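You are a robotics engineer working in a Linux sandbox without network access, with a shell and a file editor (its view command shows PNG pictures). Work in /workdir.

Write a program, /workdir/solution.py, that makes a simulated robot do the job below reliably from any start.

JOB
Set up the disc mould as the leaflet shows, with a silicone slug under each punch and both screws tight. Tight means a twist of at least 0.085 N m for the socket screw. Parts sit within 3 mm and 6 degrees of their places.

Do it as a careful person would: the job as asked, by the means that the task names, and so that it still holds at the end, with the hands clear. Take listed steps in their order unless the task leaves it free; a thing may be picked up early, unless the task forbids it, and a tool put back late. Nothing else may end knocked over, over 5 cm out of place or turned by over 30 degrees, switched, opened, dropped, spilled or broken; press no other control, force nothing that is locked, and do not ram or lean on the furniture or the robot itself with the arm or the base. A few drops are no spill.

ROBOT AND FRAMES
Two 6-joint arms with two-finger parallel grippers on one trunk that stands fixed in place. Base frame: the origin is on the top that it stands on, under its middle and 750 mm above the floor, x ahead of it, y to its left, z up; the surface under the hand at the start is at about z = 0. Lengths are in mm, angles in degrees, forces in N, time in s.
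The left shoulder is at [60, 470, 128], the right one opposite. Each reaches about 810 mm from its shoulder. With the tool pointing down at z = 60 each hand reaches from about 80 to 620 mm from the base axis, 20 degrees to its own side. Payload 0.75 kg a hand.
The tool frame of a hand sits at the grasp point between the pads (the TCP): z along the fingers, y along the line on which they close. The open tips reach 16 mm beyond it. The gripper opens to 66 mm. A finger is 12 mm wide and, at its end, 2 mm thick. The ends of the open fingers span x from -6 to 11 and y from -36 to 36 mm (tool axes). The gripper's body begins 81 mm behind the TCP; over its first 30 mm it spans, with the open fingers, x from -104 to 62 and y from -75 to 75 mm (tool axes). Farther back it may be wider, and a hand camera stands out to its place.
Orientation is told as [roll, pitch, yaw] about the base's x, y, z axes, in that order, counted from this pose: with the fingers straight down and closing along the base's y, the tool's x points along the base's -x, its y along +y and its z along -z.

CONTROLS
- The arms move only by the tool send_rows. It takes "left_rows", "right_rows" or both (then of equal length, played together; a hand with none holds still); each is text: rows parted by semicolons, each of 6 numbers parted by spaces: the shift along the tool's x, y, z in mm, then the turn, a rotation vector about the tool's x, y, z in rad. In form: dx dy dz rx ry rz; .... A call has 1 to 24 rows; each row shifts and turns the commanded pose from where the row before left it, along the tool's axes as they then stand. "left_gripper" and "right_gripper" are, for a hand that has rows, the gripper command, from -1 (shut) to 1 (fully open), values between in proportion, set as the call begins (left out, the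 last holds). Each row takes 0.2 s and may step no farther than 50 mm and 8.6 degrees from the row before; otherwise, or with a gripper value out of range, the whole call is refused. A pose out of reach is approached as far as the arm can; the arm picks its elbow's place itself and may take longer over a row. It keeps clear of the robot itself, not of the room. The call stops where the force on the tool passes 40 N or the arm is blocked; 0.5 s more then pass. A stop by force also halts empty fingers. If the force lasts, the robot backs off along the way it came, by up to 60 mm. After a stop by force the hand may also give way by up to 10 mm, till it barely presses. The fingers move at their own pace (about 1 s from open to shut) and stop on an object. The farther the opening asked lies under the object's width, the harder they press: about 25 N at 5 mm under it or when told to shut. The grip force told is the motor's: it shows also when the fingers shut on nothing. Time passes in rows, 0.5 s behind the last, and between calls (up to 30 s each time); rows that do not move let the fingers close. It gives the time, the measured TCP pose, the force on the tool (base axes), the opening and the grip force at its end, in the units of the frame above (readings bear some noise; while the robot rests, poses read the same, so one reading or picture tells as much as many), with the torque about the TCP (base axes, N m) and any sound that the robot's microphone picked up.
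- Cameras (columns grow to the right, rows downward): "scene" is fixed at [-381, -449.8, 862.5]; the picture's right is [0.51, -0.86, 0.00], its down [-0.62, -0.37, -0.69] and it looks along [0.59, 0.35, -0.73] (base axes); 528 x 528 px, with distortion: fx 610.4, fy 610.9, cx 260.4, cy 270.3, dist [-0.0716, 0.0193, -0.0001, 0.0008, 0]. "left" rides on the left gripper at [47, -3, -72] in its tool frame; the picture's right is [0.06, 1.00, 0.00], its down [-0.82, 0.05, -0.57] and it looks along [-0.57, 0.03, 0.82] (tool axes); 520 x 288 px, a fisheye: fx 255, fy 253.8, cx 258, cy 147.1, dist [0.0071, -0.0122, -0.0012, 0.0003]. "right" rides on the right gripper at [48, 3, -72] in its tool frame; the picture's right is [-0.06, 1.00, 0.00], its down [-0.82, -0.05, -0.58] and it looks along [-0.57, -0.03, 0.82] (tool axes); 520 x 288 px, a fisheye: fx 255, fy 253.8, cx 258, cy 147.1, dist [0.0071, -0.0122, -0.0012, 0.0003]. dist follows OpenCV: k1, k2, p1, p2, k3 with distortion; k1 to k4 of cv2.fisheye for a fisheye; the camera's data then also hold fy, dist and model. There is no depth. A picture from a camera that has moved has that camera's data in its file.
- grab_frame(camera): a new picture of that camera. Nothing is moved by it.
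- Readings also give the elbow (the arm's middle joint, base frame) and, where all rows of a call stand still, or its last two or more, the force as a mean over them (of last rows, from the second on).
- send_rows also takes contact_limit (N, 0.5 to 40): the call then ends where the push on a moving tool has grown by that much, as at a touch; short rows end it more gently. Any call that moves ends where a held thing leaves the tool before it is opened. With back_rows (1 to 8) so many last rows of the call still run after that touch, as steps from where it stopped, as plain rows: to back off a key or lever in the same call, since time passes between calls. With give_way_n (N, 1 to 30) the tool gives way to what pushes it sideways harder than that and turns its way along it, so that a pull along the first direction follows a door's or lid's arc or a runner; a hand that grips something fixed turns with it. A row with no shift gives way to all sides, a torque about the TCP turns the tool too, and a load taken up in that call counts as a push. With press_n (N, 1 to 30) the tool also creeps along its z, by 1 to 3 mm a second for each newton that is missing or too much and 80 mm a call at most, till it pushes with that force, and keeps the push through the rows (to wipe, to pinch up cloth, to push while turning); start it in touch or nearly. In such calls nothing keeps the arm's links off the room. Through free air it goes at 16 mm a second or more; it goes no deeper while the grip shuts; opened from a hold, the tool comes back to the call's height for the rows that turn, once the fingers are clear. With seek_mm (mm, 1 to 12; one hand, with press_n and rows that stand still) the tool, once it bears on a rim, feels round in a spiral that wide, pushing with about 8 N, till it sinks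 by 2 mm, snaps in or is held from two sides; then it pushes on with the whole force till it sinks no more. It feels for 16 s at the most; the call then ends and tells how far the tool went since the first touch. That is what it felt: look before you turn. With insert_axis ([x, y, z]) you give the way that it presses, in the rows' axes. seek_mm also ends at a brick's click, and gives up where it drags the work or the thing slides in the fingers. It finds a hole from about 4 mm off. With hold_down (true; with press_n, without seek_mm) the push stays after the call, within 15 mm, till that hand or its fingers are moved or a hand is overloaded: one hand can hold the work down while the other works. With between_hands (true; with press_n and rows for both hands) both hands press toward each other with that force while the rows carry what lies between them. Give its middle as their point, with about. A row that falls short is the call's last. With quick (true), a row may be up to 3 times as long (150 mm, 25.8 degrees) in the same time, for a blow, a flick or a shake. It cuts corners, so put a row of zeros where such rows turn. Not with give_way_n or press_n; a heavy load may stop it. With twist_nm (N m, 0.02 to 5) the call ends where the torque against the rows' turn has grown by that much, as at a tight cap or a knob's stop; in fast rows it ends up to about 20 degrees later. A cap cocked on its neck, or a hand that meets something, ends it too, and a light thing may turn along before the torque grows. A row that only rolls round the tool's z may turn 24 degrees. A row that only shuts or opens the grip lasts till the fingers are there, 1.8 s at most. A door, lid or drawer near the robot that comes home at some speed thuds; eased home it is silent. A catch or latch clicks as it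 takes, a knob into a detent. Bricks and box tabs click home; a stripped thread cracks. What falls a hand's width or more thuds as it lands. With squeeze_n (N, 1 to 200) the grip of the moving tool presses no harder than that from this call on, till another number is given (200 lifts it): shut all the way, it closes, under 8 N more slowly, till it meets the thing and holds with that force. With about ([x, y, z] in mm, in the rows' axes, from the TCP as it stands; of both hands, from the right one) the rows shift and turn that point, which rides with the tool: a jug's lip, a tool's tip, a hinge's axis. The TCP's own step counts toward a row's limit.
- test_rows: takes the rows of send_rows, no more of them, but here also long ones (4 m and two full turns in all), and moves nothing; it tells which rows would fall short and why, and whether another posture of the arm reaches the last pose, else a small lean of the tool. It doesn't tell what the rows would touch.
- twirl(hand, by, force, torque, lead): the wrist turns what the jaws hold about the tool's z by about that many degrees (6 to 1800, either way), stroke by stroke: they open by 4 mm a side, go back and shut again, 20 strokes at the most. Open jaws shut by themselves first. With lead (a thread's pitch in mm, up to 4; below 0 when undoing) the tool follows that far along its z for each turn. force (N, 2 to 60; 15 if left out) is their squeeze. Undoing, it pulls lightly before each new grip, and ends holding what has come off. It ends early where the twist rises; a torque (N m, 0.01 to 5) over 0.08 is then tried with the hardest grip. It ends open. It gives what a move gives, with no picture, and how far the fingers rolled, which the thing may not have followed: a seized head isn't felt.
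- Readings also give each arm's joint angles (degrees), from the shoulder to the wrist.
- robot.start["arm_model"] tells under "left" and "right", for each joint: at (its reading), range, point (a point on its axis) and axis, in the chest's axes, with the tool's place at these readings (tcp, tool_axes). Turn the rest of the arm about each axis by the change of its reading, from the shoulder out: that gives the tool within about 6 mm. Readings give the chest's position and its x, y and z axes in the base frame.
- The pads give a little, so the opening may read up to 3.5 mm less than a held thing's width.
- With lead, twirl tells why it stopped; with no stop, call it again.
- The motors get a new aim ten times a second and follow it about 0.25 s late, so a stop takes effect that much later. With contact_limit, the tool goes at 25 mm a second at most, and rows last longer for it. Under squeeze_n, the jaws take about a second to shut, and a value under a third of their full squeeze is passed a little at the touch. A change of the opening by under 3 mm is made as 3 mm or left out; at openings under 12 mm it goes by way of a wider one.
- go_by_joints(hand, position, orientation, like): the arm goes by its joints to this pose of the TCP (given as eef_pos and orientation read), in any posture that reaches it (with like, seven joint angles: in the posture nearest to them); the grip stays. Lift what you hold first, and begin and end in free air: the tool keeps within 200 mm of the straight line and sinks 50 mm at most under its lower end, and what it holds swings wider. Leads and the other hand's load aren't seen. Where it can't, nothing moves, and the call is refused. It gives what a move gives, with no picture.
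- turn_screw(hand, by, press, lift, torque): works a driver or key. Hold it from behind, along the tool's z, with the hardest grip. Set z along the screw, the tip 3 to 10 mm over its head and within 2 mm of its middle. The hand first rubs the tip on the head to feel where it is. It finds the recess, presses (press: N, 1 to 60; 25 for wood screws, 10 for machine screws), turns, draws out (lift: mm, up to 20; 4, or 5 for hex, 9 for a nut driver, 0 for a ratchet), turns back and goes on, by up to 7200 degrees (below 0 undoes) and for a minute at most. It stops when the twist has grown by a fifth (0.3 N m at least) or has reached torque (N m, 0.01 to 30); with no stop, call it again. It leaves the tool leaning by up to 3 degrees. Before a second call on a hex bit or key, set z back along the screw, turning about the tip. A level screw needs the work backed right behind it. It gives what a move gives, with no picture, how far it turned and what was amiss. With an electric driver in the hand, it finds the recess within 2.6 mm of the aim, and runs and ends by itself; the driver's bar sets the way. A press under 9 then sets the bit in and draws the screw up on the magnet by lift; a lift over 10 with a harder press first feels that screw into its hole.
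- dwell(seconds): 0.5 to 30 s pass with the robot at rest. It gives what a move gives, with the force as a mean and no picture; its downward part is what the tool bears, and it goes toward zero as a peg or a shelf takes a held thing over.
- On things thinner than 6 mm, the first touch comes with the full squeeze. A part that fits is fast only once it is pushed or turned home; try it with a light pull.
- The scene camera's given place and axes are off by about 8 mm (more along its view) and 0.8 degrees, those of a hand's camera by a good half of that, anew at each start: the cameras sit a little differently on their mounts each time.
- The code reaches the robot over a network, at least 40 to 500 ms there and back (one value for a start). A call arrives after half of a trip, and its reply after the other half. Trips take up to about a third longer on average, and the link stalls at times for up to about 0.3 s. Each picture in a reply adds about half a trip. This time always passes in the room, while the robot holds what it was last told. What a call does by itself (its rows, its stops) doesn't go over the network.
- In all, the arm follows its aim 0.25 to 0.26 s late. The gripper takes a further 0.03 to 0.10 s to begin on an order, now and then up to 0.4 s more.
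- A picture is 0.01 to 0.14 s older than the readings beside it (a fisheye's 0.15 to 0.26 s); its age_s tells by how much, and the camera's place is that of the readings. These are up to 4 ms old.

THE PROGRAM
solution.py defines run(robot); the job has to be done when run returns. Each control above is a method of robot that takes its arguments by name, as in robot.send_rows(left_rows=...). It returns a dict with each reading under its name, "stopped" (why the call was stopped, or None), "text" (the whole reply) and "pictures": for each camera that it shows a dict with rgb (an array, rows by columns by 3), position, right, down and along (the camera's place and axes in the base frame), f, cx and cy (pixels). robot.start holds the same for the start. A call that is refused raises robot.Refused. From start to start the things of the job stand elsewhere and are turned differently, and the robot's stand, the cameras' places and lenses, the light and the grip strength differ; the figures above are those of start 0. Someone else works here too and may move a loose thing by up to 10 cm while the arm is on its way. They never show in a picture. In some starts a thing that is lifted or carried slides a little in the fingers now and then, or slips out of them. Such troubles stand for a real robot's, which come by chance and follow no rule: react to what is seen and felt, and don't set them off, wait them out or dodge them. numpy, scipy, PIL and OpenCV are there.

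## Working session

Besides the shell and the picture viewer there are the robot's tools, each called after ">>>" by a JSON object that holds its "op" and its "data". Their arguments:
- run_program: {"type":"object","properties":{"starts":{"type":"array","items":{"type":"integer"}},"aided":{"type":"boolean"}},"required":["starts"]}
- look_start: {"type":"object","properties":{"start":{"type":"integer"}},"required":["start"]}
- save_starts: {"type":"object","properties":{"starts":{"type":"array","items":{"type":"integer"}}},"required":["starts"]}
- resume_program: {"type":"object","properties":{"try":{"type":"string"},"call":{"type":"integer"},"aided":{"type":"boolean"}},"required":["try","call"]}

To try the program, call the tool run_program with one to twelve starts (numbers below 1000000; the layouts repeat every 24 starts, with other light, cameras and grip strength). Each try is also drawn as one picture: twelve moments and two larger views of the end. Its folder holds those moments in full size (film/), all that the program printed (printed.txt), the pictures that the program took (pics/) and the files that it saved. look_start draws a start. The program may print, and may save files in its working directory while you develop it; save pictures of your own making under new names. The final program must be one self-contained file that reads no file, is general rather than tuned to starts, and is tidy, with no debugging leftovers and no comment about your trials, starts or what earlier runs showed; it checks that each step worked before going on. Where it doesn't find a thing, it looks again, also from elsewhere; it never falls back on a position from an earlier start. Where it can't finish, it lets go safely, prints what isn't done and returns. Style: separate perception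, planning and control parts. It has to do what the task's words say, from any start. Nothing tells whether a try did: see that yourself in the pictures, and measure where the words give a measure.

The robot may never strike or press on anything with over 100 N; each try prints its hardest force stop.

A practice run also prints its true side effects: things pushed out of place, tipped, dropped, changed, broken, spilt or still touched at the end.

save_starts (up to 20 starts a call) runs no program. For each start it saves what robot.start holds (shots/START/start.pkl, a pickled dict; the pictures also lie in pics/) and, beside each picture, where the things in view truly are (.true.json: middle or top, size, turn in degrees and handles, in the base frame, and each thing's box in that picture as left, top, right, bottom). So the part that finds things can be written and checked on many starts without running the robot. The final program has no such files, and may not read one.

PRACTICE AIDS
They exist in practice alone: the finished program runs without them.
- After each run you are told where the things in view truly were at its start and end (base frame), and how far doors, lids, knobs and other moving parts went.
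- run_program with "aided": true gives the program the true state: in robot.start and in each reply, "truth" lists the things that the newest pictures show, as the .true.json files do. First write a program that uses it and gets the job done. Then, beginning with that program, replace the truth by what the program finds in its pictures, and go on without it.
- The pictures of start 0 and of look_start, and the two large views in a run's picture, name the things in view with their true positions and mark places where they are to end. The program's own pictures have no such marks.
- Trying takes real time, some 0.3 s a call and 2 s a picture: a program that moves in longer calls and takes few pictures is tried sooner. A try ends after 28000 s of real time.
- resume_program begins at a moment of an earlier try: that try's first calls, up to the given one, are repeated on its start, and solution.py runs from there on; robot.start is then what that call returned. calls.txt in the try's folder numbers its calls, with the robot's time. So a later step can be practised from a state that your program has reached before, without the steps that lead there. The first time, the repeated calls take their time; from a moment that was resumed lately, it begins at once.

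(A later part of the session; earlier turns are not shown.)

```bash
cd /workdir && cat src/60_fitter.py
```

```text
# ======================================================================================================
# Control: going about, and looking round
# ======================================================================================================

class Hands:
    """Both hands. One is at work while the other is parked."""

    def __init__(self, robot, bench):
        self.bench = bench
        self.of = {side: Hand(robot, side, bench.calibration) for side in SIDES}
        self.at_work = None

    @property
    def carrier(self):
        """The hand that holds a part, if one does."""
        return next((hand for hand in self.of.values() if hand.held), None)

    def use(self, side):
        """The hand of this side, with the other one out of its way."""
        if self.at_work and self.at_work.side != side:
            self.park()
        self.at_work = self.of[side]
        return self.at_work

    def space(self, obstacles):
        return Space(self.at_work.side, [*self.bench.things(), *obstacles], self.at_work.opening, self.at_work.held)

    def travel(self, tool, obstacles=()):
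        hand = self.at_work
        path = self.space(obstacles).path(hand.arm.joints(hand.tool), hand.arm.joints(tool))
        hand.swing(*[hand.calibration.joints(hand.side, hand.arm.tool(joints)) for joints in path])

    def park(self):
        if self.at_work:
            self.travel(self.at_work.arm.tool(PARK))
            self.at_work = None

    def withdraw(self):
        """Backs the hand at work away from a trouble, and notes where it has lost a part."""
        hand = self.at_work
        if hand is None:
            return
        hand.relax()
        if hand.held and hand.opening < 2:
            hand.held, self.bench.missed_at = None, carry(hand.tool, PINCH)
        if not hand.held and hand.squeeze > 5:
            hand.set_opening(hand.opening + 14)
        hand.rise(np.clip(150 - hand.tool[2, 3], 0, 45))

    def pictures_from(self, tools, least_gap, obstacles=()):
        """Yields a picture from each of these poses that is free."""
        for tool, gap in zip(tools, self.space(obstacles).postures(tools)[1]):
            if gap > least_gap:
                self.travel(tool, obstacles)
                yield self.at_work.look()

    def look_from(self, side, tools):
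        hand = self.use(side)
        if hand.opening < WIDEST_OPENING - 6:
            self.travel(hand.arm.tool(NEAR_VIEW + WAIST * np.clip(hand.joints[0], 20, 90)))
            hand.set_opening(WIDEST_OPENING)
        return list(self.pictures_from(tools, 22))

    def look_over(self, side, shift=0.0):
        """Pictures of all the bench that one hand can see."""
        return self.look_from(side, [self.of[side].arm.tool(joints + WAIST * shift) for joints in SURVEY[side]])

    def look_at(self, place, side=None):
        """Pictures of a place from near by; with the nearer hand, unless one is named."""
        side = side or ("left" if place[1] > 0 else "right")
        return self.look_from(side, views_of(self.of[side].arm, place))


def mount_of(start, side):
    """The camera's pose on the gripper as the robot tells it."""
    data = start["pictures"][side]
    axes = Rotation.from_matrix(np.c_[data["right"], data["down"], data["along"]]).as_matrix()
    return inv(read_pose(start, side)) @ pose(data["position"], axes)


class Scout:
    """Takes the hand cameras round until the bench's things are known."""

    def __init__(self, hands, start):
        self.hands, self.bench, self.start = hands, hands.bench, start

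    def calibrate(self):
        """Finds the cameras' mounts and the bolster. Returns the pictures that it took, for each side."""
        hands, calibration, pictures = self.hands, self.bench.calibration, {}
        calibration.sightings.clear()
        calibration.mounts.clear()
        for side in SIDES:
            pictures[side] = hands.look_over(side)
            calibration.set_mount(side, *fit_mount(pictures[side], mount_of(self.start, side)))
            for picture in pictures[side]:
                picture.mask_fingers(calibration.mount(side))
        for shift in (8, -8, None):
            if self.bench.find_mould(pictures["left"] + pictures["right"]):
                return pictures
            for side in SIDES if shift else ():
                pictures[side] += hands.look_over(side, shift)
        raise Trouble("the bolster is not in sight")

    def survey(self):
        """Calibrates the arms and finds everything."""
        bench = self.bench
        for hand in self.hands.of.values():
            if hand is not self.hands.at_work:
                hand.swing(PARK)
        pictures = self.calibrate()
        bench.find_rack(pictures["right"])
        bench.find_leaflet(pictures["left"] + pictures["right"])
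        for side in SIDES[::-1]:
            close = self.hands.look_at(bench.mould.place, side)
            bench.learn_from(bench.mould, close + pictures[side])
            pictures[side] += close
        if bench.rack:
            bench.learn_from(bench.rack, pictures["right"])
        for shape in (RETAINER, PRESS_PLATE):
            bench.find_spares(shape, 1, pictures["left"])
            for plate in bench.spares(shape):
                bench.learn_from(plate, pictures["left"])
        bench.find_leaflet(pictures["left"] + pictures["right"])
        bench.find_key(pictures["right"])
        for shape in (INSERT, PUNCH, SLUG):
            bench.find_spares(shape, len(POCKETS), pictures[HANDLING[shape].side])

    def rounds(self, shape):
        """Yields pictures: of the place where a part was last missed, then of the whole bench from several sides."""
        first, second = sides_for(shape)
        place, self.bench.missed_at = self.bench.missed_at, None
        if place is not None:
            yield self.hands.look_at(place)
        for side, shift in ((first, 0), (second, 0), (first, 9)):
            yield self.hands.look_over(side, shift)

    def provide(self, shape, count):
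        """Looks for parts of a shape, standing or fallen, while fewer than this count are known."""
        bench = self.bench
        for pictures in self.rounds(shape) if len(bench.spares(shape)) < count else ():
            if shape in RACKED:
                bench.find_in_rack(shape, pictures)
            bench.find_spares(shape, count, pictures, least_support=0.2)
            for suspect in bench.candidates(shape, pictures, fallen=True)[:2] if len(bench.spares(shape)) < count else ():
                if len(bench.spares(shape)) < count:
                    close = self.hands.look_at(suspect.middle)
                    bench.find_spares(shape, count, close if len(close) > 1 else close + pictures, fallen=True,
                                      least_support=0.4)
            if len(bench.spares(shape)) >= count:
                return
        if not bench.spares(shape):
            raise Absent(f"no {shape.name} is in sight")

    def search_mould(self):
        """Looks for the mould with an empty hand, while the other keeps what it holds."""
        sides = [side for side, hand in self.hands.of.items() if not hand.held]
        if not any(self.bench.find_mould_again(self.hands.look_over(side, shift)) for shift in (0, 9) for side in sides):
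            raise MouldMoved("the mould is not in sight")

    def inspect(self, seat, felt):
        """Looks into a seat. Returns whether its part is home, and else the part, if it sits there high or cocked.

        That the hand has just felt the part go home counts as much as one picture.
        """
        bench, member = self.bench, Thing(seat.shape, seat.at(seat.home))
        hand = self.hands.at_work or self.hands.use(HANDLING[seat.shape].side)
        highest = Thing(seat.shape, bench.mould.pose @ seat.at(seat.home if felt else seat.rim))
        top = carry(bench.mould.pose, (*seat.place, max(seat.home + seat.shape.height, seat.rim)))
        votes, views = int(felt), []
        for picture in itertools.chain([hand.look()] if felt else [],
                                       self.hands.pictures_from(views_over(hand.arm, top), 6, [highest])):
            mould = bench.see_mould_with(picture, member)
            if mould is not None:
                views.append((picture, mould))
                votes += bench.judge(picture, mould, member, felt)
            if votes > 1:
                return True, None
        if not views and not felt:
            raise MouldMoved("the mould is not where it was")
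        for picture, mould in views:
            fit = bench.see_member(picture, mould, member, rise=seat.rim - seat.home + 3, cocked=True)
            note('  cocked %.2f %.2f' % (fit.score, fit.seen), pose_gap(fit.pose, member.pose) * DEG)  #DEV
            if fit.score > 0.7 and fit.seen > 0.4:
                home = norm(fit.pose[:3, 3] - member.place) < 3 and tilt_of(fit.pose) < 6
                return home, None if home else Thing(seat.shape, mould @ fit.pose)
        return votes > 0, None


# ======================================================================================================
# Control: taking, setting in, tightening
# ======================================================================================================

class Fitter:
    """Handles the parts."""

    # Where the foot is aimed, from the hole as seen, at one attempt after another.
    AIMS = ((0, 0), (0, 0), *ring(0, 0, 0, 1.2, 4)[0][:, :2], (0, 0), *ring(0, 0, 0, 2.2, 6)[0][:, :2])
    SNUG_TWIST, TIGHT_TWIST = 0.06, 0.085

    def __init__(self, hands):
        self.hands, self.bench = hands, hands.bench
        self.failed_grasps = []
        self.was_at_seat = False

    def take(self, seat, parts, look=True):
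        """Takes one of these parts for a seat and lifts it."""
        bench, shape = self.bench, seat.shape
        grasp = Route(bench, seat, self.failed_grasps).grasp(parts)
        self.failed_grasps.append(grasp)
        hand, part, (part_tool, width) = self.hands.use(grasp.side), grasp.part, grip_on(shape, grasp.lean)
        seen, over = bench.pose_of(part), overhang(shape, inv(part_tool))
        note(' take', shape.name, grasp.side, grasp.lean, grasp.spin, seen[:3, 3], round(tilt_of(seen)))  #DEV
        hand.set_opening(grasp.opening)
        self.hands.travel(drawn_back(grasp.tool(seen), over + HOVER))
        if look:
            seen = bench.see_spare(hand.look(), part)
        if look and seen is not None:
            hand.slide(drawn_back(grasp.tool(seen), over + 6))
            seen = bench.see_spare(hand.look(), part, seen)
        if seen is None:
            bench.refute(part)
            raise Absent(f"the {shape.name} is not where it was")
        tool, frame = grasp.tool(seen), grasp.frame(seen)
        hand.slide(tool, 6)
        if hand.home_in(carry(tool, PINCH)) > 3:
            raise Trouble(f"the fingers do not get to the {shape.name}")
        hand.set_opening(0)
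        note('  shut', hand.opening, hand.squeeze, carry(hand.tool, PINCH) - carry(tool, PINCH))  #DEV
        if not hand.grips(width):
            bench.refute(part)
            raise Absent(f"the fingers have missed the {shape.name}")
        bench.forget(part)
        self.failed_grasps.remove(grasp)
        in_hand = shifted(inv(tool) @ frame, (carry(inv(hand.tool) @ tool, PINCH) - PINCH) * (1, 0, 1))
        hand.held = Held(shape, in_hand, in_hand, width)
        hand.rise(LIFT)

    def see_held(self, picture):
        hand = self.hands.at_work
        if hand.opening < 2:
            raise Trouble(f"the {hand.held.shape.name} has slipped out")
        if self.bench.see_held(picture, hand.held) < 0.35 or not hand.grips(hand.held.width):
            raise Askew(f"the {hand.held.shape.name} lies askew in the hand")

    def see_hole(self, seat, mould=None):
        """Looks at the held part and at the mould. Returns the mould's pose as it suits this seat."""
        bench, hand = self.bench, self.hands.at_work
        picture = hand.look()
        self.see_held(picture)
        blockers = [hand.held.seen_from(bench.calibration.mount(hand.side))]
        seen = bench.see_holder(picture, bench.mould, blockers, mould)
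        if seen is None:
            if mould is None:
                raise MouldMoved("the mould is not where it was")
            return mould
        hole = seat.at(seat.rim)[:3, 3]
        rim = carry(seen, hole)
        for member in bench.mould.members:
            if seat.opens_in(member):
                fit = bench.see_member(picture, seen, member, blockers)
                note('  target %.2f %.2f' % (fit.score, fit.seen), carry(fit.pose @ inv(member.pose), hole) - hole)  #DEV
                rim = carry(seen @ fit.pose @ inv(member.pose), hole)
        level = upright(seen)
        return shifted(level, rim - carry(level, hole))

    def beside(self, tool):
        """A pose next to this one, which shows what a held plate hides."""
        options = [shifted(tool, tool[:3, 1] * shift) for shift in (-52, 52)]
        return options[np.argmax(self.hands.space(()).postures(options)[1])]

    def bring_in(self, seat):
        """Carries the held part to its seat and feels its foot into the hole. Returns the probe and the mould's pose."""
        bench, hand = self.bench, self.hands.use(self.hands.carrier.side)
        self.see_held(hand.look())
        held, planned = hand.held, hand.held.pose
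        cost, spin = plan_seating(bench, hand.side, seat, planned, held.width)
        if not np.isfinite(cost):
            raise Askew(f"this grasp of the {seat.shape.name} does not suit its seat")

        def part_over(mould, gap):
            if tilt_of(inv(planned) @ held.pose) > 10:
                raise Trouble(f"the {seat.shape.name} has turned in the fingers")
            return mould @ seat.at(seat.rim + gap) @ flat_pose(0, 0, spin)

        flat, over = isinstance(seat.shape, Block), part_over(bench.mould.pose, HOVER) @ inv(held.pose)
        self.hands.travel(self.beside(over) if flat else over)
        self.was_at_seat = True
        mould = self.see_hole(seat)
        if flat:
            hand.slide(part_over(mould, HOVER) @ inv(held.pose))
        probe = Probe(hand)
        for aim in self.AIMS:
            hand.slide(part_over(mould, 10) @ inv(held.pose), 8)
            mould = self.see_hole(seat, mould)
            note('  peck', aim, pose_gap(probe.pose, part_over(mould, 0)) * DEG)  #DEV
            if abs(probe.height - mould[2, 3] - seat.rim - 10) > 5 or tilt_of(probe.pose) > 1.2:
                hand.slide(part_over(mould, 10) @ inv(held.pose), 8)
            if probe.enter(shifted(part_over(mould, 0), (*aim, 0))):
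                return probe, mould
            probe.back_off()
        raise Askew(f"the {seat.shape.name} does not go in")

    def set_in(self, seat):
        """Sets the held part into its seat and lets go. Tells whether it was felt to go home."""
        probe, mould = self.bring_in(seat)
        bottom = mould[2, 3] + seat.home + seat.fall
        tolerance, beyond = 3.5 if seat.shape is SCREW else 1.5, 6 if seat.shape is PUNCH else 2
        probe.sink(bottom - beyond)
        for radius in (2.0, 4.0, 4.0):
            if probe.height > bottom + tolerance:
                probe.wiggle(radius, 1.0 if isinstance(seat.shape, Block) else 4.0)
                probe.sink(bottom - beyond)
        note('  sunk to %.1f' % (probe.height - mould[2, 3]))  #DEV
        if seat.shape is PUNCH and probe.height < bottom - 4.5:
            raise NoSlug("there is no slug under the punch")
        felt = probe.height < bottom + tolerance + 1 and probe.hand.grips(probe.held.width)
        self.let_go()
        return felt

    def let_go(self):
        hand, held = self.hands.at_work, self.hands.at_work.held
        hand.relax()
        hand.set_opening(held.width + HANDLING[held.shape].slack)
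        hand.held = None
        hand.rise(overhang(held.shape, held.pose) + HOVER)

    def put_down(self, seat):
        """Puts the held part, which is meant for this seat, on a free place of the bench."""
        hand = self.hands.use(self.hands.carrier.side)
        rest = Route(self.bench, seat).rest(hand.side, hand.held)
        note(' put down', rest[:3, 3], round(tilt_of(rest)), round(lean_of(hand.held.pose)))  #DEV
        self.hands.travel(shifted(rest, UP * (HOVER + 8)) @ inv(hand.held.pose))
        hand.slide(shifted(rest, UP * 9) @ inv(hand.held.pose), 8)
        probe = Probe(hand)
        probe.sink(rest[2, 3] - 3)
        self.bench.loose.append(Thing(hand.held.shape, on_bench(hand.held.shape, probe.pose)))
        self.let_go()

    def see_screw(self, screw):
        """Where the foot of a screw is that stands in the mould. Its known height rises if it is seen to be higher."""
        picture = self.hands.at_work.look()
        mould = self.bench.see_holder(picture, self.bench.mould)
        if mould is None:
            raise MouldMoved("the mould is not where it was")
        fit = self.bench.see_member(picture, mould, screw, rise=4.0)
        note('  screw %.2f %.2f' % (fit.score, fit.seen), fit.pose[:3, 3] - screw.place, screw.place[2], true_of(Seat(SCREW, screw.place[:2], 0, 0), self.bench))  #DEV
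        if fit.score < 0.55:
            return carry(mould, screw.place)
        if fit.pose[2, 3] > screw.place[2] + 1.2:
            screw.place[2] = fit.pose[2, 3]
        return carry(mould, (*fit.pose[:2, 3], screw.place[2]))

    def come_to_screw(self, screw):
        """Brings the better hand over a screw, ready to turn it."""
        mould = self.bench.mould.pose
        side, first, last = plan_strokes(self.bench.things(without=screw), carry(mould, (*screw.place[:2], SCREW_HOME)))
        hand = self.hands.use(side)
        note(' turn', side, first, last)  #DEV
        hand.set_opening(TURNING_OPENING + 6)
        self.hands.travel(turning_pose(carry(mould, screw.place) + UP * HOVER, first))
        return Turner(hand, self.see_screw(screw), first, last)

    def look_again(self, turner, screw):
        turner.hand.slide(shifted(turner.start, UP * 15), 8)
        turner.foot = self.see_screw(screw)

    def run_down(self, turner, screw, height):
        """Turns a screw until it is seen to be down to a height."""
        for _ in range(4):
            for _ in range(min(int(np.ceil((screw.place[2] - height) / turner.advance)), 5)):
                turner.stroke(Turner.QUICK)
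                drop = min(turner.advance, screw.place[2] - SCREW_HOME)
                screw.place[2] -= drop
                turner.foot = turner.foot - UP * drop
            self.look_again(turner, screw)
            if screw.place[2] < height + 0.05:
                return
        raise Trouble("the screw does not go down")

    def start_screw(self, screw):
        turner = self.come_to_screw(screw)
        self.run_down(turner, screw, SCREW_HOME + 3.5)
        turner.hand.rise(HOVER)

    def tighten(self, screw):
        """Runs a screw down and turns on while the fingers slip on its head. Tells whether the twist asked for was felt.

        The screw creeps on under the slipping fingers, and the weaker their squeeze, the more strokes that takes.
        """
        turner = self.come_to_screw(screw)
        self.run_down(turner, screw, SCREW_HOME)
        turner.reaches(self.SNUG_TWIST, 5)
        for count in range(int(np.clip(37 - turner.squeeze, 6, 16))):
            if count % 5 == 0:
                self.look_again(turner, screw)
            turner.stroke(Turner.SLOW)
        tight = turner.reaches(self.TIGHT_TWIST, 4)
        self.look_again(turner, screw)
        if screw.place[2] > SCREW_HOME + 0.05:
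            raise Trouble("the screw is not down")
        turner.hand.rise(HOVER)
        return tight
```

```bash
cd /workdir && cat src/70_job.py src/90_run.py dev/devlib.py dev/e20.py dev/e21.py
```

```text
# ======================================================================================================
# The job
# ======================================================================================================

SEATS = ([Seat(INSERT, place, 28.0, 10.0) for place in POCKETS[::-1]]
         + [Seat(RETAINER, PLATE_MIDDLE, 49.6, 28.0)]
         + [Seat(SCREW, place, 40.0, 26.0) for place in SCREW_HOLES]
         + [Seat(SLUG, place, 49.6, 30.3, fall=14.5) for place in POCKETS]
         + [Seat(PUNCH, place, 49.6, 41.2) for place in POCKETS]
         + [Seat(PILLAR, place, 40.0, 10.0) for place in PILLAR_HOLES]
         + [Seat(PRESS_PLATE, PLATE_MIDDLE, 89.3, 68.0)]
         + [Seat(THERMOMETER, THERMOMETER_HOLE, 28.0, 10.0)])


@dataclass(frozen=True)
class Step:
    action: str
    seat: Seat = None

    def __str__(self):
        if self.seat is None:
            return f"{self.action} the bench"
        return f"{self.action} the {self.seat.shape.name} at {self.seat.place}"


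def leaflet_steps():
    """The steps in the leaflet's order. Both screws are started before either is tightened."""
    steps, screws = [Step("survey")], [seat for seat in SEATS if seat.shape is SCREW]
    for seat in SEATS:
        steps += [Step("set in", seat)] + [Step("start", seat)] * (seat in screws)
        if seat is screws[-1]:
            steps += [Step("tighten", screw) for screw in screws[::-1]]
    return steps


class Job:
    """Works through the steps, and recovers from their troubles."""

    ATTEMPTS = 10

    def __init__(self, robot):
        self.bench = Bench(Calibration({side: Arm(side) for side in SIDES}))
        self.hands = Hands(robot, self.bench)
        self.scout, self.fitter = Scout(self.hands, robot.start), Fitter(self.hands)
        self.members = {}
        self.done = set()

    @property
    def open_steps(self):
        return [step for step in leaflet_steps() if step not in self.done]

    def set_in(self, seat):
        """Gets a part into its seat and sees that it is home. A part that was lost there is looked for first."""
        fitter, felt = self.fitter, False
        if not self.hands.carrier and not fitter.was_at_seat:
            self.fetch(seat)
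        if self.hands.carrier:
            felt = fitter.set_in(seat)
        home, cocked = (True, None) if felt and seat.shape is SCREW else self.scout.inspect(seat, felt)
        fitter.was_at_seat = cocked is not None
        if cocked:
            fitter.take(seat, [cocked], look=False)
        if not home:
            raise Trouble(f"the {seat.shape.name} is not home")
        self.members[seat] = Thing(seat.shape, seat.at(seat.home))
        self.bench.mould.members.append(self.members[seat])

    def fetch(self, seat):
        try:
            self.scout.provide(seat.shape, sum(other.shape is seat.shape and other not in self.members for other in SEATS))
        except Absent:
            self.fitter.was_at_seat = True
            raise
        self.fitter.take(seat, self.bench.spares(seat.shape))

    def doubt(self, seat):
        """Takes back that a seat is filled, until a look shows it to be."""
        self.bench.mould.members.remove(self.members.pop(seat))
        self.done -= {step for step in self.done if step.seat is seat}
        self.fitter.was_at_seat = True
        self.bench.missed_at = self.bench.mould.place

    def do(self, step):
        if step.action == "survey":
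            self.scout.survey()
        elif step.action == "set in":
            self.set_in(step.seat)
        elif step.action == "start":
            self.fitter.start_screw(self.members[step.seat])
        elif not self.fitter.tighten(self.members[step.seat]):
            print(f"Not confirmed: the screw at {step.seat.place} is down, but the fingers slip before its twist is felt.")
        self.done.add(step)

    def recover(self, step, trouble):
        self.hands.withdraw()
        if isinstance(trouble, MouldMoved):
            self.scout.search_mould()
        if isinstance(trouble, Askew) and self.hands.carrier:
            self.fitter.put_down(step.seat)
        if isinstance(trouble, NoSlug):
            self.doubt(next(seat for seat in SEATS if seat.shape is SLUG and seat.place == step.seat.place))
        if isinstance(trouble, Absent) and step.action == "start":
            self.doubt(step.seat)

    def work(self):
        failures, trouble = Counter(), None
        while self.open_steps:
            step = self.open_steps[0]
            note('==', step, 'recover' if trouble else '')  #DEV
            checkpoint(self, step, trouble)  #DEV
            try:
                if trouble:
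                    self.recover(step, trouble)
                else:
                    self.do(step)
                trouble = None
            except Trouble as error:
                note('TROUBLE', type(error).__name__, error)  #DEV
                trouble = error
                failures[step] += 1
                if failures[step] >= self.ATTEMPTS:
                    raise

    def stand_down(self):
        """Puts down what a hand still holds, and takes the hands clear."""
        for _ in range(3):
            try:
                self.hands.withdraw()
                if self.hands.carrier:
                    self.fitter.put_down(self.open_steps[0].seat)
                self.hands.park()
                return
            except Trouble as trouble:
                print(f"While taking the hands clear: {trouble}.")
        if self.hands.carrier and self.hands.carrier is self.hands.at_work:
            Probe(self.hands.carrier).sink(0)
            self.fitter.let_go()


def run(robot):
    job = Job(robot)
    try:
        job.work()
    except Trouble as trouble:
        print(f"Stopped: {trouble}.")
    try:
        job.stand_down()
    except Trouble as trouble:
        print(f"The hands are not clear: {trouble}.")
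    print("Not done: " + "; ".join(map(str, job.open_steps)) + "." if job.open_steps else "The mould is set up.")


# ---- dev only ----
import pickle
np.set_printoptions(precision=2,suppress=True,linewidth=200)
LOG=[];TXT=[]
def note(*a): TXT.append('%4d '%(LOG[-1]['n'] if LOG else 0)+' '.join(str(x) for x in a))
class Spy:
    def __init__(s,robot): s._r=robot;s.start=robot.start;s.Refused=robot.Refused;s.last=robot.start;s.n=0;s.tag=''
    def __getattr__(s,name):
        f=getattr(s._r,name)
        def g(**k):
            r=f(**k);s.n+=1
            if name=='grab_frame': LOG.append(dict(kind='pic',n=s.n,tag=s.tag,h=k['camera'],r=s.last,pic=r['pictures'][k['camera']],truth=r.get('truth')))
            else:
                rr={a:b for a,b in r.items() if a!='pictures'};LOG.append(dict(kind=name,n=s.n,k=k,r=rr,tag=s.tag))
                if name!='test_rows': s.last=rr
            return r
        return g
def dump(robot,**extra):
    pickle.dump(dict(log=LOG,start=robot.start,**extra),open('log.pkl','wb'));open('notes.txt','w').write('\n'.join(TXT)+'\n')
def tpose(t): return flat_pose(t['centre'][0],t['centre'][1],t['yaw'],t['foot_top_z'][0])
def nominal_mount(start,h):
    p=start['pictures'][h];return inv(read_pose(start,h))@pose(p['position'],Rotation.from_matrix(np.c_[p['right'],p['down'],p['along']]).as_matrix())
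DEG=np.array([1,1,1,57.3,57.3,57.3])
NAMES={'cavity insert':INSERT,'retainer plate':RETAINER,'press plate':PRESS_PLATE,'brass punch':PUNCH,'silicone slug':SLUG,'socket screw':SCREW,'guide pillar':PILLAR,'stem thermometer':THERMOMETER,'mould bolster':BOLSTER}
def true_of(seat,bench):
    T=next((e['truth'] for e in LOG[::-1] if e['kind']=='pic'),None) or [];p=carry(bench.mould.pose,(*seat.place,0))
    return [(t['foot_top_z'],t['tilt'],t['yaw']) for t in T if NAMES.get(t['name']) is seat.shape and norm(t['centre'][:2]-p[:2])<17]
def _fixed():
    d={k:v for k,v in globals().items() if isinstance(v,(Round,Block))}
    d.update({'seat%d'%k:m for k,m in enumerate(SEATS)});return d
CLASSES=lambda:{k:v for k,v in globals().items() if isinstance(v,type) and v.__module__==__name__}
def save_state(F,robot,name):
    ids={id(v):k for k,v in {**_fixed(),**CLASSES()}.items()};ids[id(robot)]='robot'
    class P(pickle.Pickler):
        def persistent_id(s,o): return ids.get(id(o))
    with open(name,'wb') as f:P(f).dump(F)
def load_state(robot,name):
    d={**_fixed(),**CLASSES(),'robot':robot}
    class U(pickle.Unpickler):
        def persistent_load(s,k): return d[k]
    return U(open(name,'rb')).load()
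RESUME=None
def checkpoint(job,step,trouble):
    robot=job.hands.of['left'].robot;k=leaflet_steps().index(step);robot.tag='%d %s'%(k,step)
    if not trouble and k not in SAVED:
        SAVED.add(k);save_state(job,robot,'state%d.pkl'%k);open('steps.txt','a').write('%d %s call %d\n'%(k,step,robot.n))
        if k==1: note('cal',[job.bench.calibration.errors[h][:8] for h in SIDES]);note([(t.shape.name[:4],t.place[:2].round().tolist()) for t in job.bench.things()])
        if k%4==1: finish(job,robot)
    if trouble: print(k,str(trouble)[:44])
SAVED=set()
def finish(job,robot): dump(robot,cal=(job.bench.calibration.errors,job.bench.calibration.mounts),B=job.bench.mould and job.bench.mould.pose)
def run(robot):
    import traceback
    robot=Spy(robot);job=Job(robot)
    try:
        if RESUME:
            job=load_state(robot,'/workdir/runs/%s/state%d.pkl'%RESUME)
        prepare(job,robot)
        try: job.work()
        except Trouble as e: note('END',e);print('END',robot.tag,str(e)[:60])
        job.stand_down();print('open',len(job.open_steps))
    except Exception: note(traceback.format_exc());print('CRASH',robot.tag)
    finally: finish(job,robot)
def prepare(job,robot): pass
# forced drops (dev experiment): exercise the recovery. Screws are not turned here.
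SAVED=set();PLAN={};RNG=None;NOTE=[]
def checkpoint(job,step,trouble):
    robot=job.hands.of['left'].robot;k=leaflet_steps().index(step);robot.tag='%d %s'%(k,step)
    if not trouble:
        name='state%d_%d.pkl'%(k,robot.n);save_state(job,robot,name)
        if k not in SAVED and k%4==1: finish(job,robot)
        SAVED.add(k)
    if trouble and 'suit its seat' not in str(trouble): NOTE.append('%d:%s'%(k,str(trouble).replace('the ','')[:22]))
def finish(job,robot): dump(robot,cal=(job.bench.calibration.errors,job.bench.calibration.mounts),B=job.bench.mould and job.bench.mould.pose)
_travel=Hands.travel
def travel(self,tool,obstacles=()):
    hand=self.at_work
    k=int(hand.robot.tag.split()[0] or 0)
    if hand.held and k in PLAN:
        tilt=PLAN.pop(k);path=self.space(obstacles).path(hand.arm.joints(hand.tool),hand.arm.joints(tool))
        st=[hand.joints]+[hand.calibration.joints(hand.side,hand.arm.tool(j)) for j in path]
        J=[j for a,b in zip(st,st[1:]) for j in hand.arm.between(a,b)];n=max(1,int(len(J)*RNG.uniform(.25,.7)))
        hand.regain_step();hand.follow(J[:n])
        if tilt:
            T=hand.tool;c=carry(T,PINCH);r=(c-hand.arm.shoulder)*(1,1,0);ax=turn(UP*RNG.uniform(-1.3,1.3))@np.cross(r/norm(r),UP)
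            G=pose(c)@pose(rotation=turn(ax*np.radians(tilt)))@pose(-c)@T
            if self.space(()).postures([G])[1][0]>5: hand.slide(G,25)
        note('FORCED DROP',hand.held.shape.name,tilt,carry(hand.tool,hand.held.place))
        hand.set_opening(hand.held.width+25);hand.set_opening(0)
        raise Trouble('DROP')
    _travel(self,tool,obstacles)
Hands.travel=travel
def run(robot):
    global RNG
    import traceback
    robot=Spy(robot);job=Job(robot);S=leaflet_steps();robot.tag='0'
    RNG=np.random.default_rng(int(abs(robot.start['right_eef_pos'][0]*100+robot.start['left_eef_pos'][1]*10)))
    ks=lambda sh:[k for k,s in enumerate(S) if s.action=='set in' and s.seat.shape is sh]
    PLAN[RNG.choice(ks(SCREW))]=0;PLAN[RNG.choice(ks(PUNCH))]=RNG.choice([0,30])
    PLAN[RNG.choice(ks(PILLAR)+ks(PILLAR)+ks(THERMOMETER))]=0;PLAN[RNG.choice(ks(INSERT)+ks(SLUG))]=45
    job.done|={s for s in S if s.action in('start','tighten')};job.ATTEMPTS=8
    try:
        while job.open_steps:
            try: job.work()
            except Trouble as e:
                note('END',e);NOTE.append('END');st=job.open_steps[0]
                job.stand_down();job.done.add(st);job.fitter.was_at_seat=False
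                if st.seat is None or st.seat.shape in(INSERT,RETAINER): break
                if st.seat.shape is SLUG: job.done|={s for s in S if s.seat and s.seat.shape is PUNCH and s.seat.place==st.seat.place}
        job.stand_down()
    except Exception: note(traceback.format_exc());NOTE.append('CRASH '+robot.tag)
    finally: finish(job,robot);print(' '.join(NOTE)[:400])
```

```bash
cd /workdir && cat tmp/dr.py && python tmp/dr.py 033 && cat dev/off.py tmp/ff.py tmp/v3.py
```

```text
# where dropped parts landed, and what followed
exec(open('/workdir/dev/off.py').read())
import re
KEY={'insert':'cavity insert','screw':'socket screw','slug':'silicone slug','punch':'brass punch','pillar':'guide pillar','thermometer':'stem thermometer'}
for run in sorted(glob.glob('/workdir/runs/%s_start*'%sys.argv[1]),key=lambda r:int(r.split('start')[1])):
    d=loadlog(run.split('/')[-1]);N=open(run+'/notes.txt').read().split('\n');P=[e for e in d['log'] if e['kind']=='pic']
    for i,l in enumerate(N):
        m=re.match(r' *(\d+) FORCED DROP (\w+) (\d+) \[(.*)\]',l)
        if not m: continue
        n=int(m.group(1));name=KEY[m.group(2)];old=[t['centre'] for e in P if e['n']<=n for t in e['truth'] or [] if t['name']==name and (e['n']<=80 or t['foot_top_z'][0]<1)]
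        new=[(e['n'],t) for e in P if n<e['n']<n+130 for t in e['truth'] or [] if t['name']==name and all(norm(np.subtract(t['centre'],c))>6 for c in old) and (t['tilt']>9 or abs(t['centre'][1]-d['B'][1,3])>95 or t['foot_top_z'][0]<1)]
        t=new[0][1] if new else None
        print(run.split('/')[-1][4:],n,m.group(2),'t'+m.group(3),'from',np.array(m.group(4).split(),float).round().astype(int).tolist(),'->',t and (np.array(t['centre']).astype(int).tolist(),t['foot_top_z'],t['tilt'],new[0][0]))
start0 361 screw t0 from [237, -141, 83] -> ([253, -222, 69], [56.0, 82.0], 2, 429)
start0 644 punch t0 from [119, -133, 60] -> ([128, -151, 11], [-5.0, 28.0], 76, 655)
start0 781 pillar t0 from [266, -153, 93] -> ([269, -150, 40], [0.0, 80.0], 0, 792)
start1 226 insert t45 from [86, 272, 73] -> ([83, 267, 32], [12.0, 52.0], 0, 237)
start2 301 screw t0 from [254, -222, 61] -> ([110, 20, 41], [27.0, 55.0], 10, 312)
start2 410 slug t45 from [270, -58, 65] -> ([331, -58, 8], [-3.0, 20.0], 90, 421)
start2 1006 pillar t0 from [265, -260, 78] -> ([274, -261, 66], [26.0, 106.0], 0, 1017)
start17 97 insert t45 from [45, 134, 151] -> ([57, 133, 24], [-3.0, 50.0], 49, 108)
start18 134 insert t45 from [44, 131, 136] -> ([47, 129, 20], [0.0, 40.0], 0, 145)
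start18 291 screw t0 from [197, -19, 89] -> ([244, -215, 26], [13.0, 39.0], 0, 406)
start18 1295 punch t0 from [88, -133, 63] -> ([89, -133, 14], [0.0, 27.0], 0, 1306)
start18 1358 pillar t0 from [310, -98, 165] -> ([314, -97, 40], [0.0, 80.0], 0, 1369)
start19 137 insert t45 from [81, 193, 64] -> ([81, 191, 20], [0.0, 40.0], 0, 148)
start19 321 screw t0 from [159, -16, 97] -> ([141, -10, 49], [36.0, 62.0], 55, 332)
start19 1013 punch t0 from [185, -175, 78] -> ([199, -179, 11], [-7.0, 30.0], 76, 1024)
start19 1396 pillar t0 from [300, -283, 56] -> ([293, -288, 66], [26.0, 106.0], 0, 1407)
start20 134 insert t45 from [17, 153, 82] -> ([10, 114, 15], [-3.0, 32.0], 90, 145)
start20 389 screw t0 from [280, -192, 62] -> ([299, -190, 4], [-5.0, 12.0], 83, 403)
start20 1094 punch t0 from [126, -103, 79] -> ([134, -98, 14], [0.0, 27.0], 0, 1105)
start20 1241 pillar t0 from [263, -188, 68] -> ([266, -188, 40], [0.0, 80.0], 0, 1252)
start21 295 screw t0 from [282, -104, 59] -> ([280, -106, 13], [0.0, 26.0], 0, 306)
start21 500 slug t45 from [148, -150, 62] -> ([199, -164, 8], [-3.0, 20.0], 90, 511)
start21 685 punch t30 from [61, -119, 58] -> ([78, -117, 11], [-5.0, 28.0], 76, 696)
start21 973 thermometer t0 from [283, -216, 64] -> ([279, -218, 23], [-5.0, 51.0], 18, 984)
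start22 386 screw t0 from [274, -117, 80] -> ([279, -118, 13], [0.0, 26.0], 0, 397)
start22 582 slug t45 from [249, -228, 54] -> ([260, -232, 6], [0.0, 11.0], 0, 593)
start22 790 punch t0 from [171, -291, 58] -> ([177, -291, 14], [0.0, 27.0], 0, 802)
start22 875 pillar t0 from [316, -197, 59] -> ([322, -197, 66], [26.0, 106.0], 0, 886)
start23 94 insert t45 from [69, 190, 90] -> ([79, 195, 20], [0.0, 40.0], 0, 105)
start23 341 screw t0 from [249, -150, 64] -> None
start23 616 punch t0 from [139, -109, 59] -> ([154, -122, 11], [-9.0, 32.0], 76, 627)
start23 840 pillar t0 from [351, -130, 158] -> ([346, -130, 40], [0.0, 80.0], 0, 851)
"""offline helpers on top of the src modules"""
import glob,pickle,sys,time
sys.path.insert(0,'/workdir/tmp')
from mont import mont
for f in sorted(glob.glob('/workdir/src/[0-4]*.py')): exec(compile(open(f).read(),f,'exec'))
np.set_printoptions(precision=2,suppress=True,linewidth=200)
def loadlog(run): return pickle.load(open(f'/workdir/runs/{run}/log.pkl','rb'))
def readpose(r,h): return pose(r[h+'_eef_pos'],Rotation.from_euler('xyz',r[h+'_orientation'],degrees=True).as_matrix()@TOOL_DOWN)
ARMS={h:Arm(h) for h in('left','right')}
def mkpic(e):
    h=e['h'];p=Picture(e['pic'],h,ARMS[h].joints(readpose(e['r'],h)),e['r'][h+'_finger_gap']);p.raw=e['pic']['rgb'];p.tag=e['tag'];return p
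def nominal(d,h):
    p=d['start']['pictures'][h];return inv(readpose(d['start'],h))@pose(p['position'],Rotation.from_matrix(np.c_[p['right'],p['down'],p['along']]).as_matrix())
def canvas(p,s=2): return cv2.resize(p.raw[...,::-1].copy(),None,fx=s,fy=s,interpolation=cv2.INTER_CUBIC)
def dots(im,px,s=2,col=(0,255,255)):
    for u in px: cv2.circle(im,(int((u[0]+.5)*s),int((u[1]+.5)*s)),0 if s<4 else 1,col,-1)
    return im
def overlay(p,shape,cp,s=2,im=None,col=(0,255,255),blockers=()):
    return dots(canvas(p,s) if im is None else im,visible_edges(p,shape,cp,blockers)[1],s,col)
def crop(p,cp,shape,half=45,s=4,draw=True,blockers=()):
    c=p.project(carry(cp,[[0,0,shape.height*.7]]))[0];im=overlay(p,shape,cp,s,blockers=blockers) if draw else canvas(p,s)
    return cv2.getRectSubPix(im,(2*half*s,2*half*s),(float(c[0]*s),float(c[1]*s)))
def alltruth(d):
    T={}
    for t in d['start']['truth']+[t for e in d['log'] for t in (e.get('truth') or [])]: T[(t['name'],tuple(t['centre']))]=t
    return list(T.values())
def tpose(t): return flat_pose(t['centre'][0],t['centre'][1],t['yaw'],t['foot_top_z'][0])
def loadrun(run):
    d=loadlog(run);cal=Calibration(ARMS)
    if 'cal' in d: cal.errors,cal.mounts=d['cal']
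    pics=[mkpic(e) for e in d['log'] if e['kind']=='pic']
    for p,e in zip(pics,[e for e in d['log'] if e['kind']=='pic']):
        p.n=e.get('n');p.truth=e.get('truth')
        if p.side in cal.mounts:p.mask_fingers(cal.mount(p.side))
    return d,cal,pics
def load6(run):
    d=loadlog(run);cal=Calibration(ARMS);c,lm=pickle.load(open(f'/workdir/tmp/cal_{run}.pkl','rb'))
    for h in c:cal.errors[h],cal.mounts[h]=c[h]
    pics=[mkpic(e) for e in d['log'] if e['kind']=='pic']
    for p in pics:p.mask_fingers(cal.mount(p.side))
    return d,cal,pics,lm
def rect(p,C,o,ax,ay,xr,yr,s=2,grid=50):
    X,Y=np.meshgrid(np.arange(xr[0],xr[1],1/s),np.arange(yr[1],yr[0],-1/s));W=np.array(o)+X[...,None]*np.array(ax)+Y[...,None]*np.array(ay)
    px=p.project(carry(inv(C),W));im=cv2.remap(p.raw[...,::-1].copy(),px[...,0].astype('f'),px[...,1].astype('f'),1)
    if grid:
        for x in range(-1000,1000,grid):
            for y in range(-1000,1000,grid):
                u,v=int((x-xr[0])*s),int((yr[1]-y)*s)
                if 0<=u<im.shape[1] and 0<=v<im.shape[0]:cv2.circle(im,(u,v),2 if x and y else 3,(0,255,255) if x and y else (0,0,255),-1)
    return im
# usage: ff.py RUN a b shape : search for fallen parts in pictures a..b, with the others taken from the truth
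exec(open('/workdir/dev/off.py').read())
exec(open('/workdir/src/70_job.py').read().split('def run')[0])
def note(*a): print(*a)
DEG=1
NAMES={'cavity insert':INSERT,'retainer plate':RETAINER,'press plate':PRESS_PLATE,'brass punch':PUNCH,'silicone slug':SLUG,'socket screw':SCREW,'guide pillar':PILLAR,'stem thermometer':THERMOMETER,'mould bolster':BOLSTER,'pin holder':RACK}
run,a,b=sys.argv[1],int(sys.argv[2]),int(sys.argv[3])
d,cal,pics=loadrun(run);ps=[p for p in pics if a<=p.n<=b];print([p.n for p in ps])
T={(t['name'],tuple(t['centre'])):t for p in ps for t in p.truth}
print([(t['name'],t['centre'],t['tilt']) for t in T.values() if t['tilt']>30])
for nm in sys.argv[4:]:
    shape=globals()[nm];bn=Bench(cal)
    bn.find_leaflet([p for p in pics if p.n<=80])
    bn.loose=[Thing(NAMES[t['name']],tpose(t)) for t in T.values() if t['name'] in NAMES and t['tilt']<30 and (NAMES[t['name']] is not shape or t['foot_top_z'][0]>2)]
    if not any(t.shape is RACK for t in bn.loose): bn.find_rack([p for p in pics if p.n<=80 and p.side=='right']);bn.racked[1:]=[]
    bn.find_key([p for p in pics if p.n<=80 and p.side=='right'])
    t0=time.time();bn.candidates(shape,ps,True);print(time.time()-t0)
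# usage: v3.py RUN:n,...  zoom on the held part
exec(open('/workdir/dev/off.py').read())
ims=[];cache={}
for a in sys.argv[1].split(','):
    r,n=a.split(':');r=r if '_' in r else '023_start'+r
    if r not in cache: cache[r]=loadrun(r)
    p=[p for p in cache[r][2] if p.n==int(n)][0];m=cache[r][1].mount(p.side)
    c=p.project(carry(inv(m),[PINCH]))[0];s=5
    im=cv2.getRectSubPix(canvas(p,s),(100*s,100*s),(float(c[0]*s),float((c[1]-12)*s)));cv2.putText(im,a,(5,20),0,.7,(0,255,255),2);ims.append(im)
while len(ims)%4: ims.append(ims[0]*0)
cv2.imwrite('/workdir/tmp/v.png',np.vstack([np.hstack(ims[i:i+4]) for i in range(0,len(ims),4)]))
```

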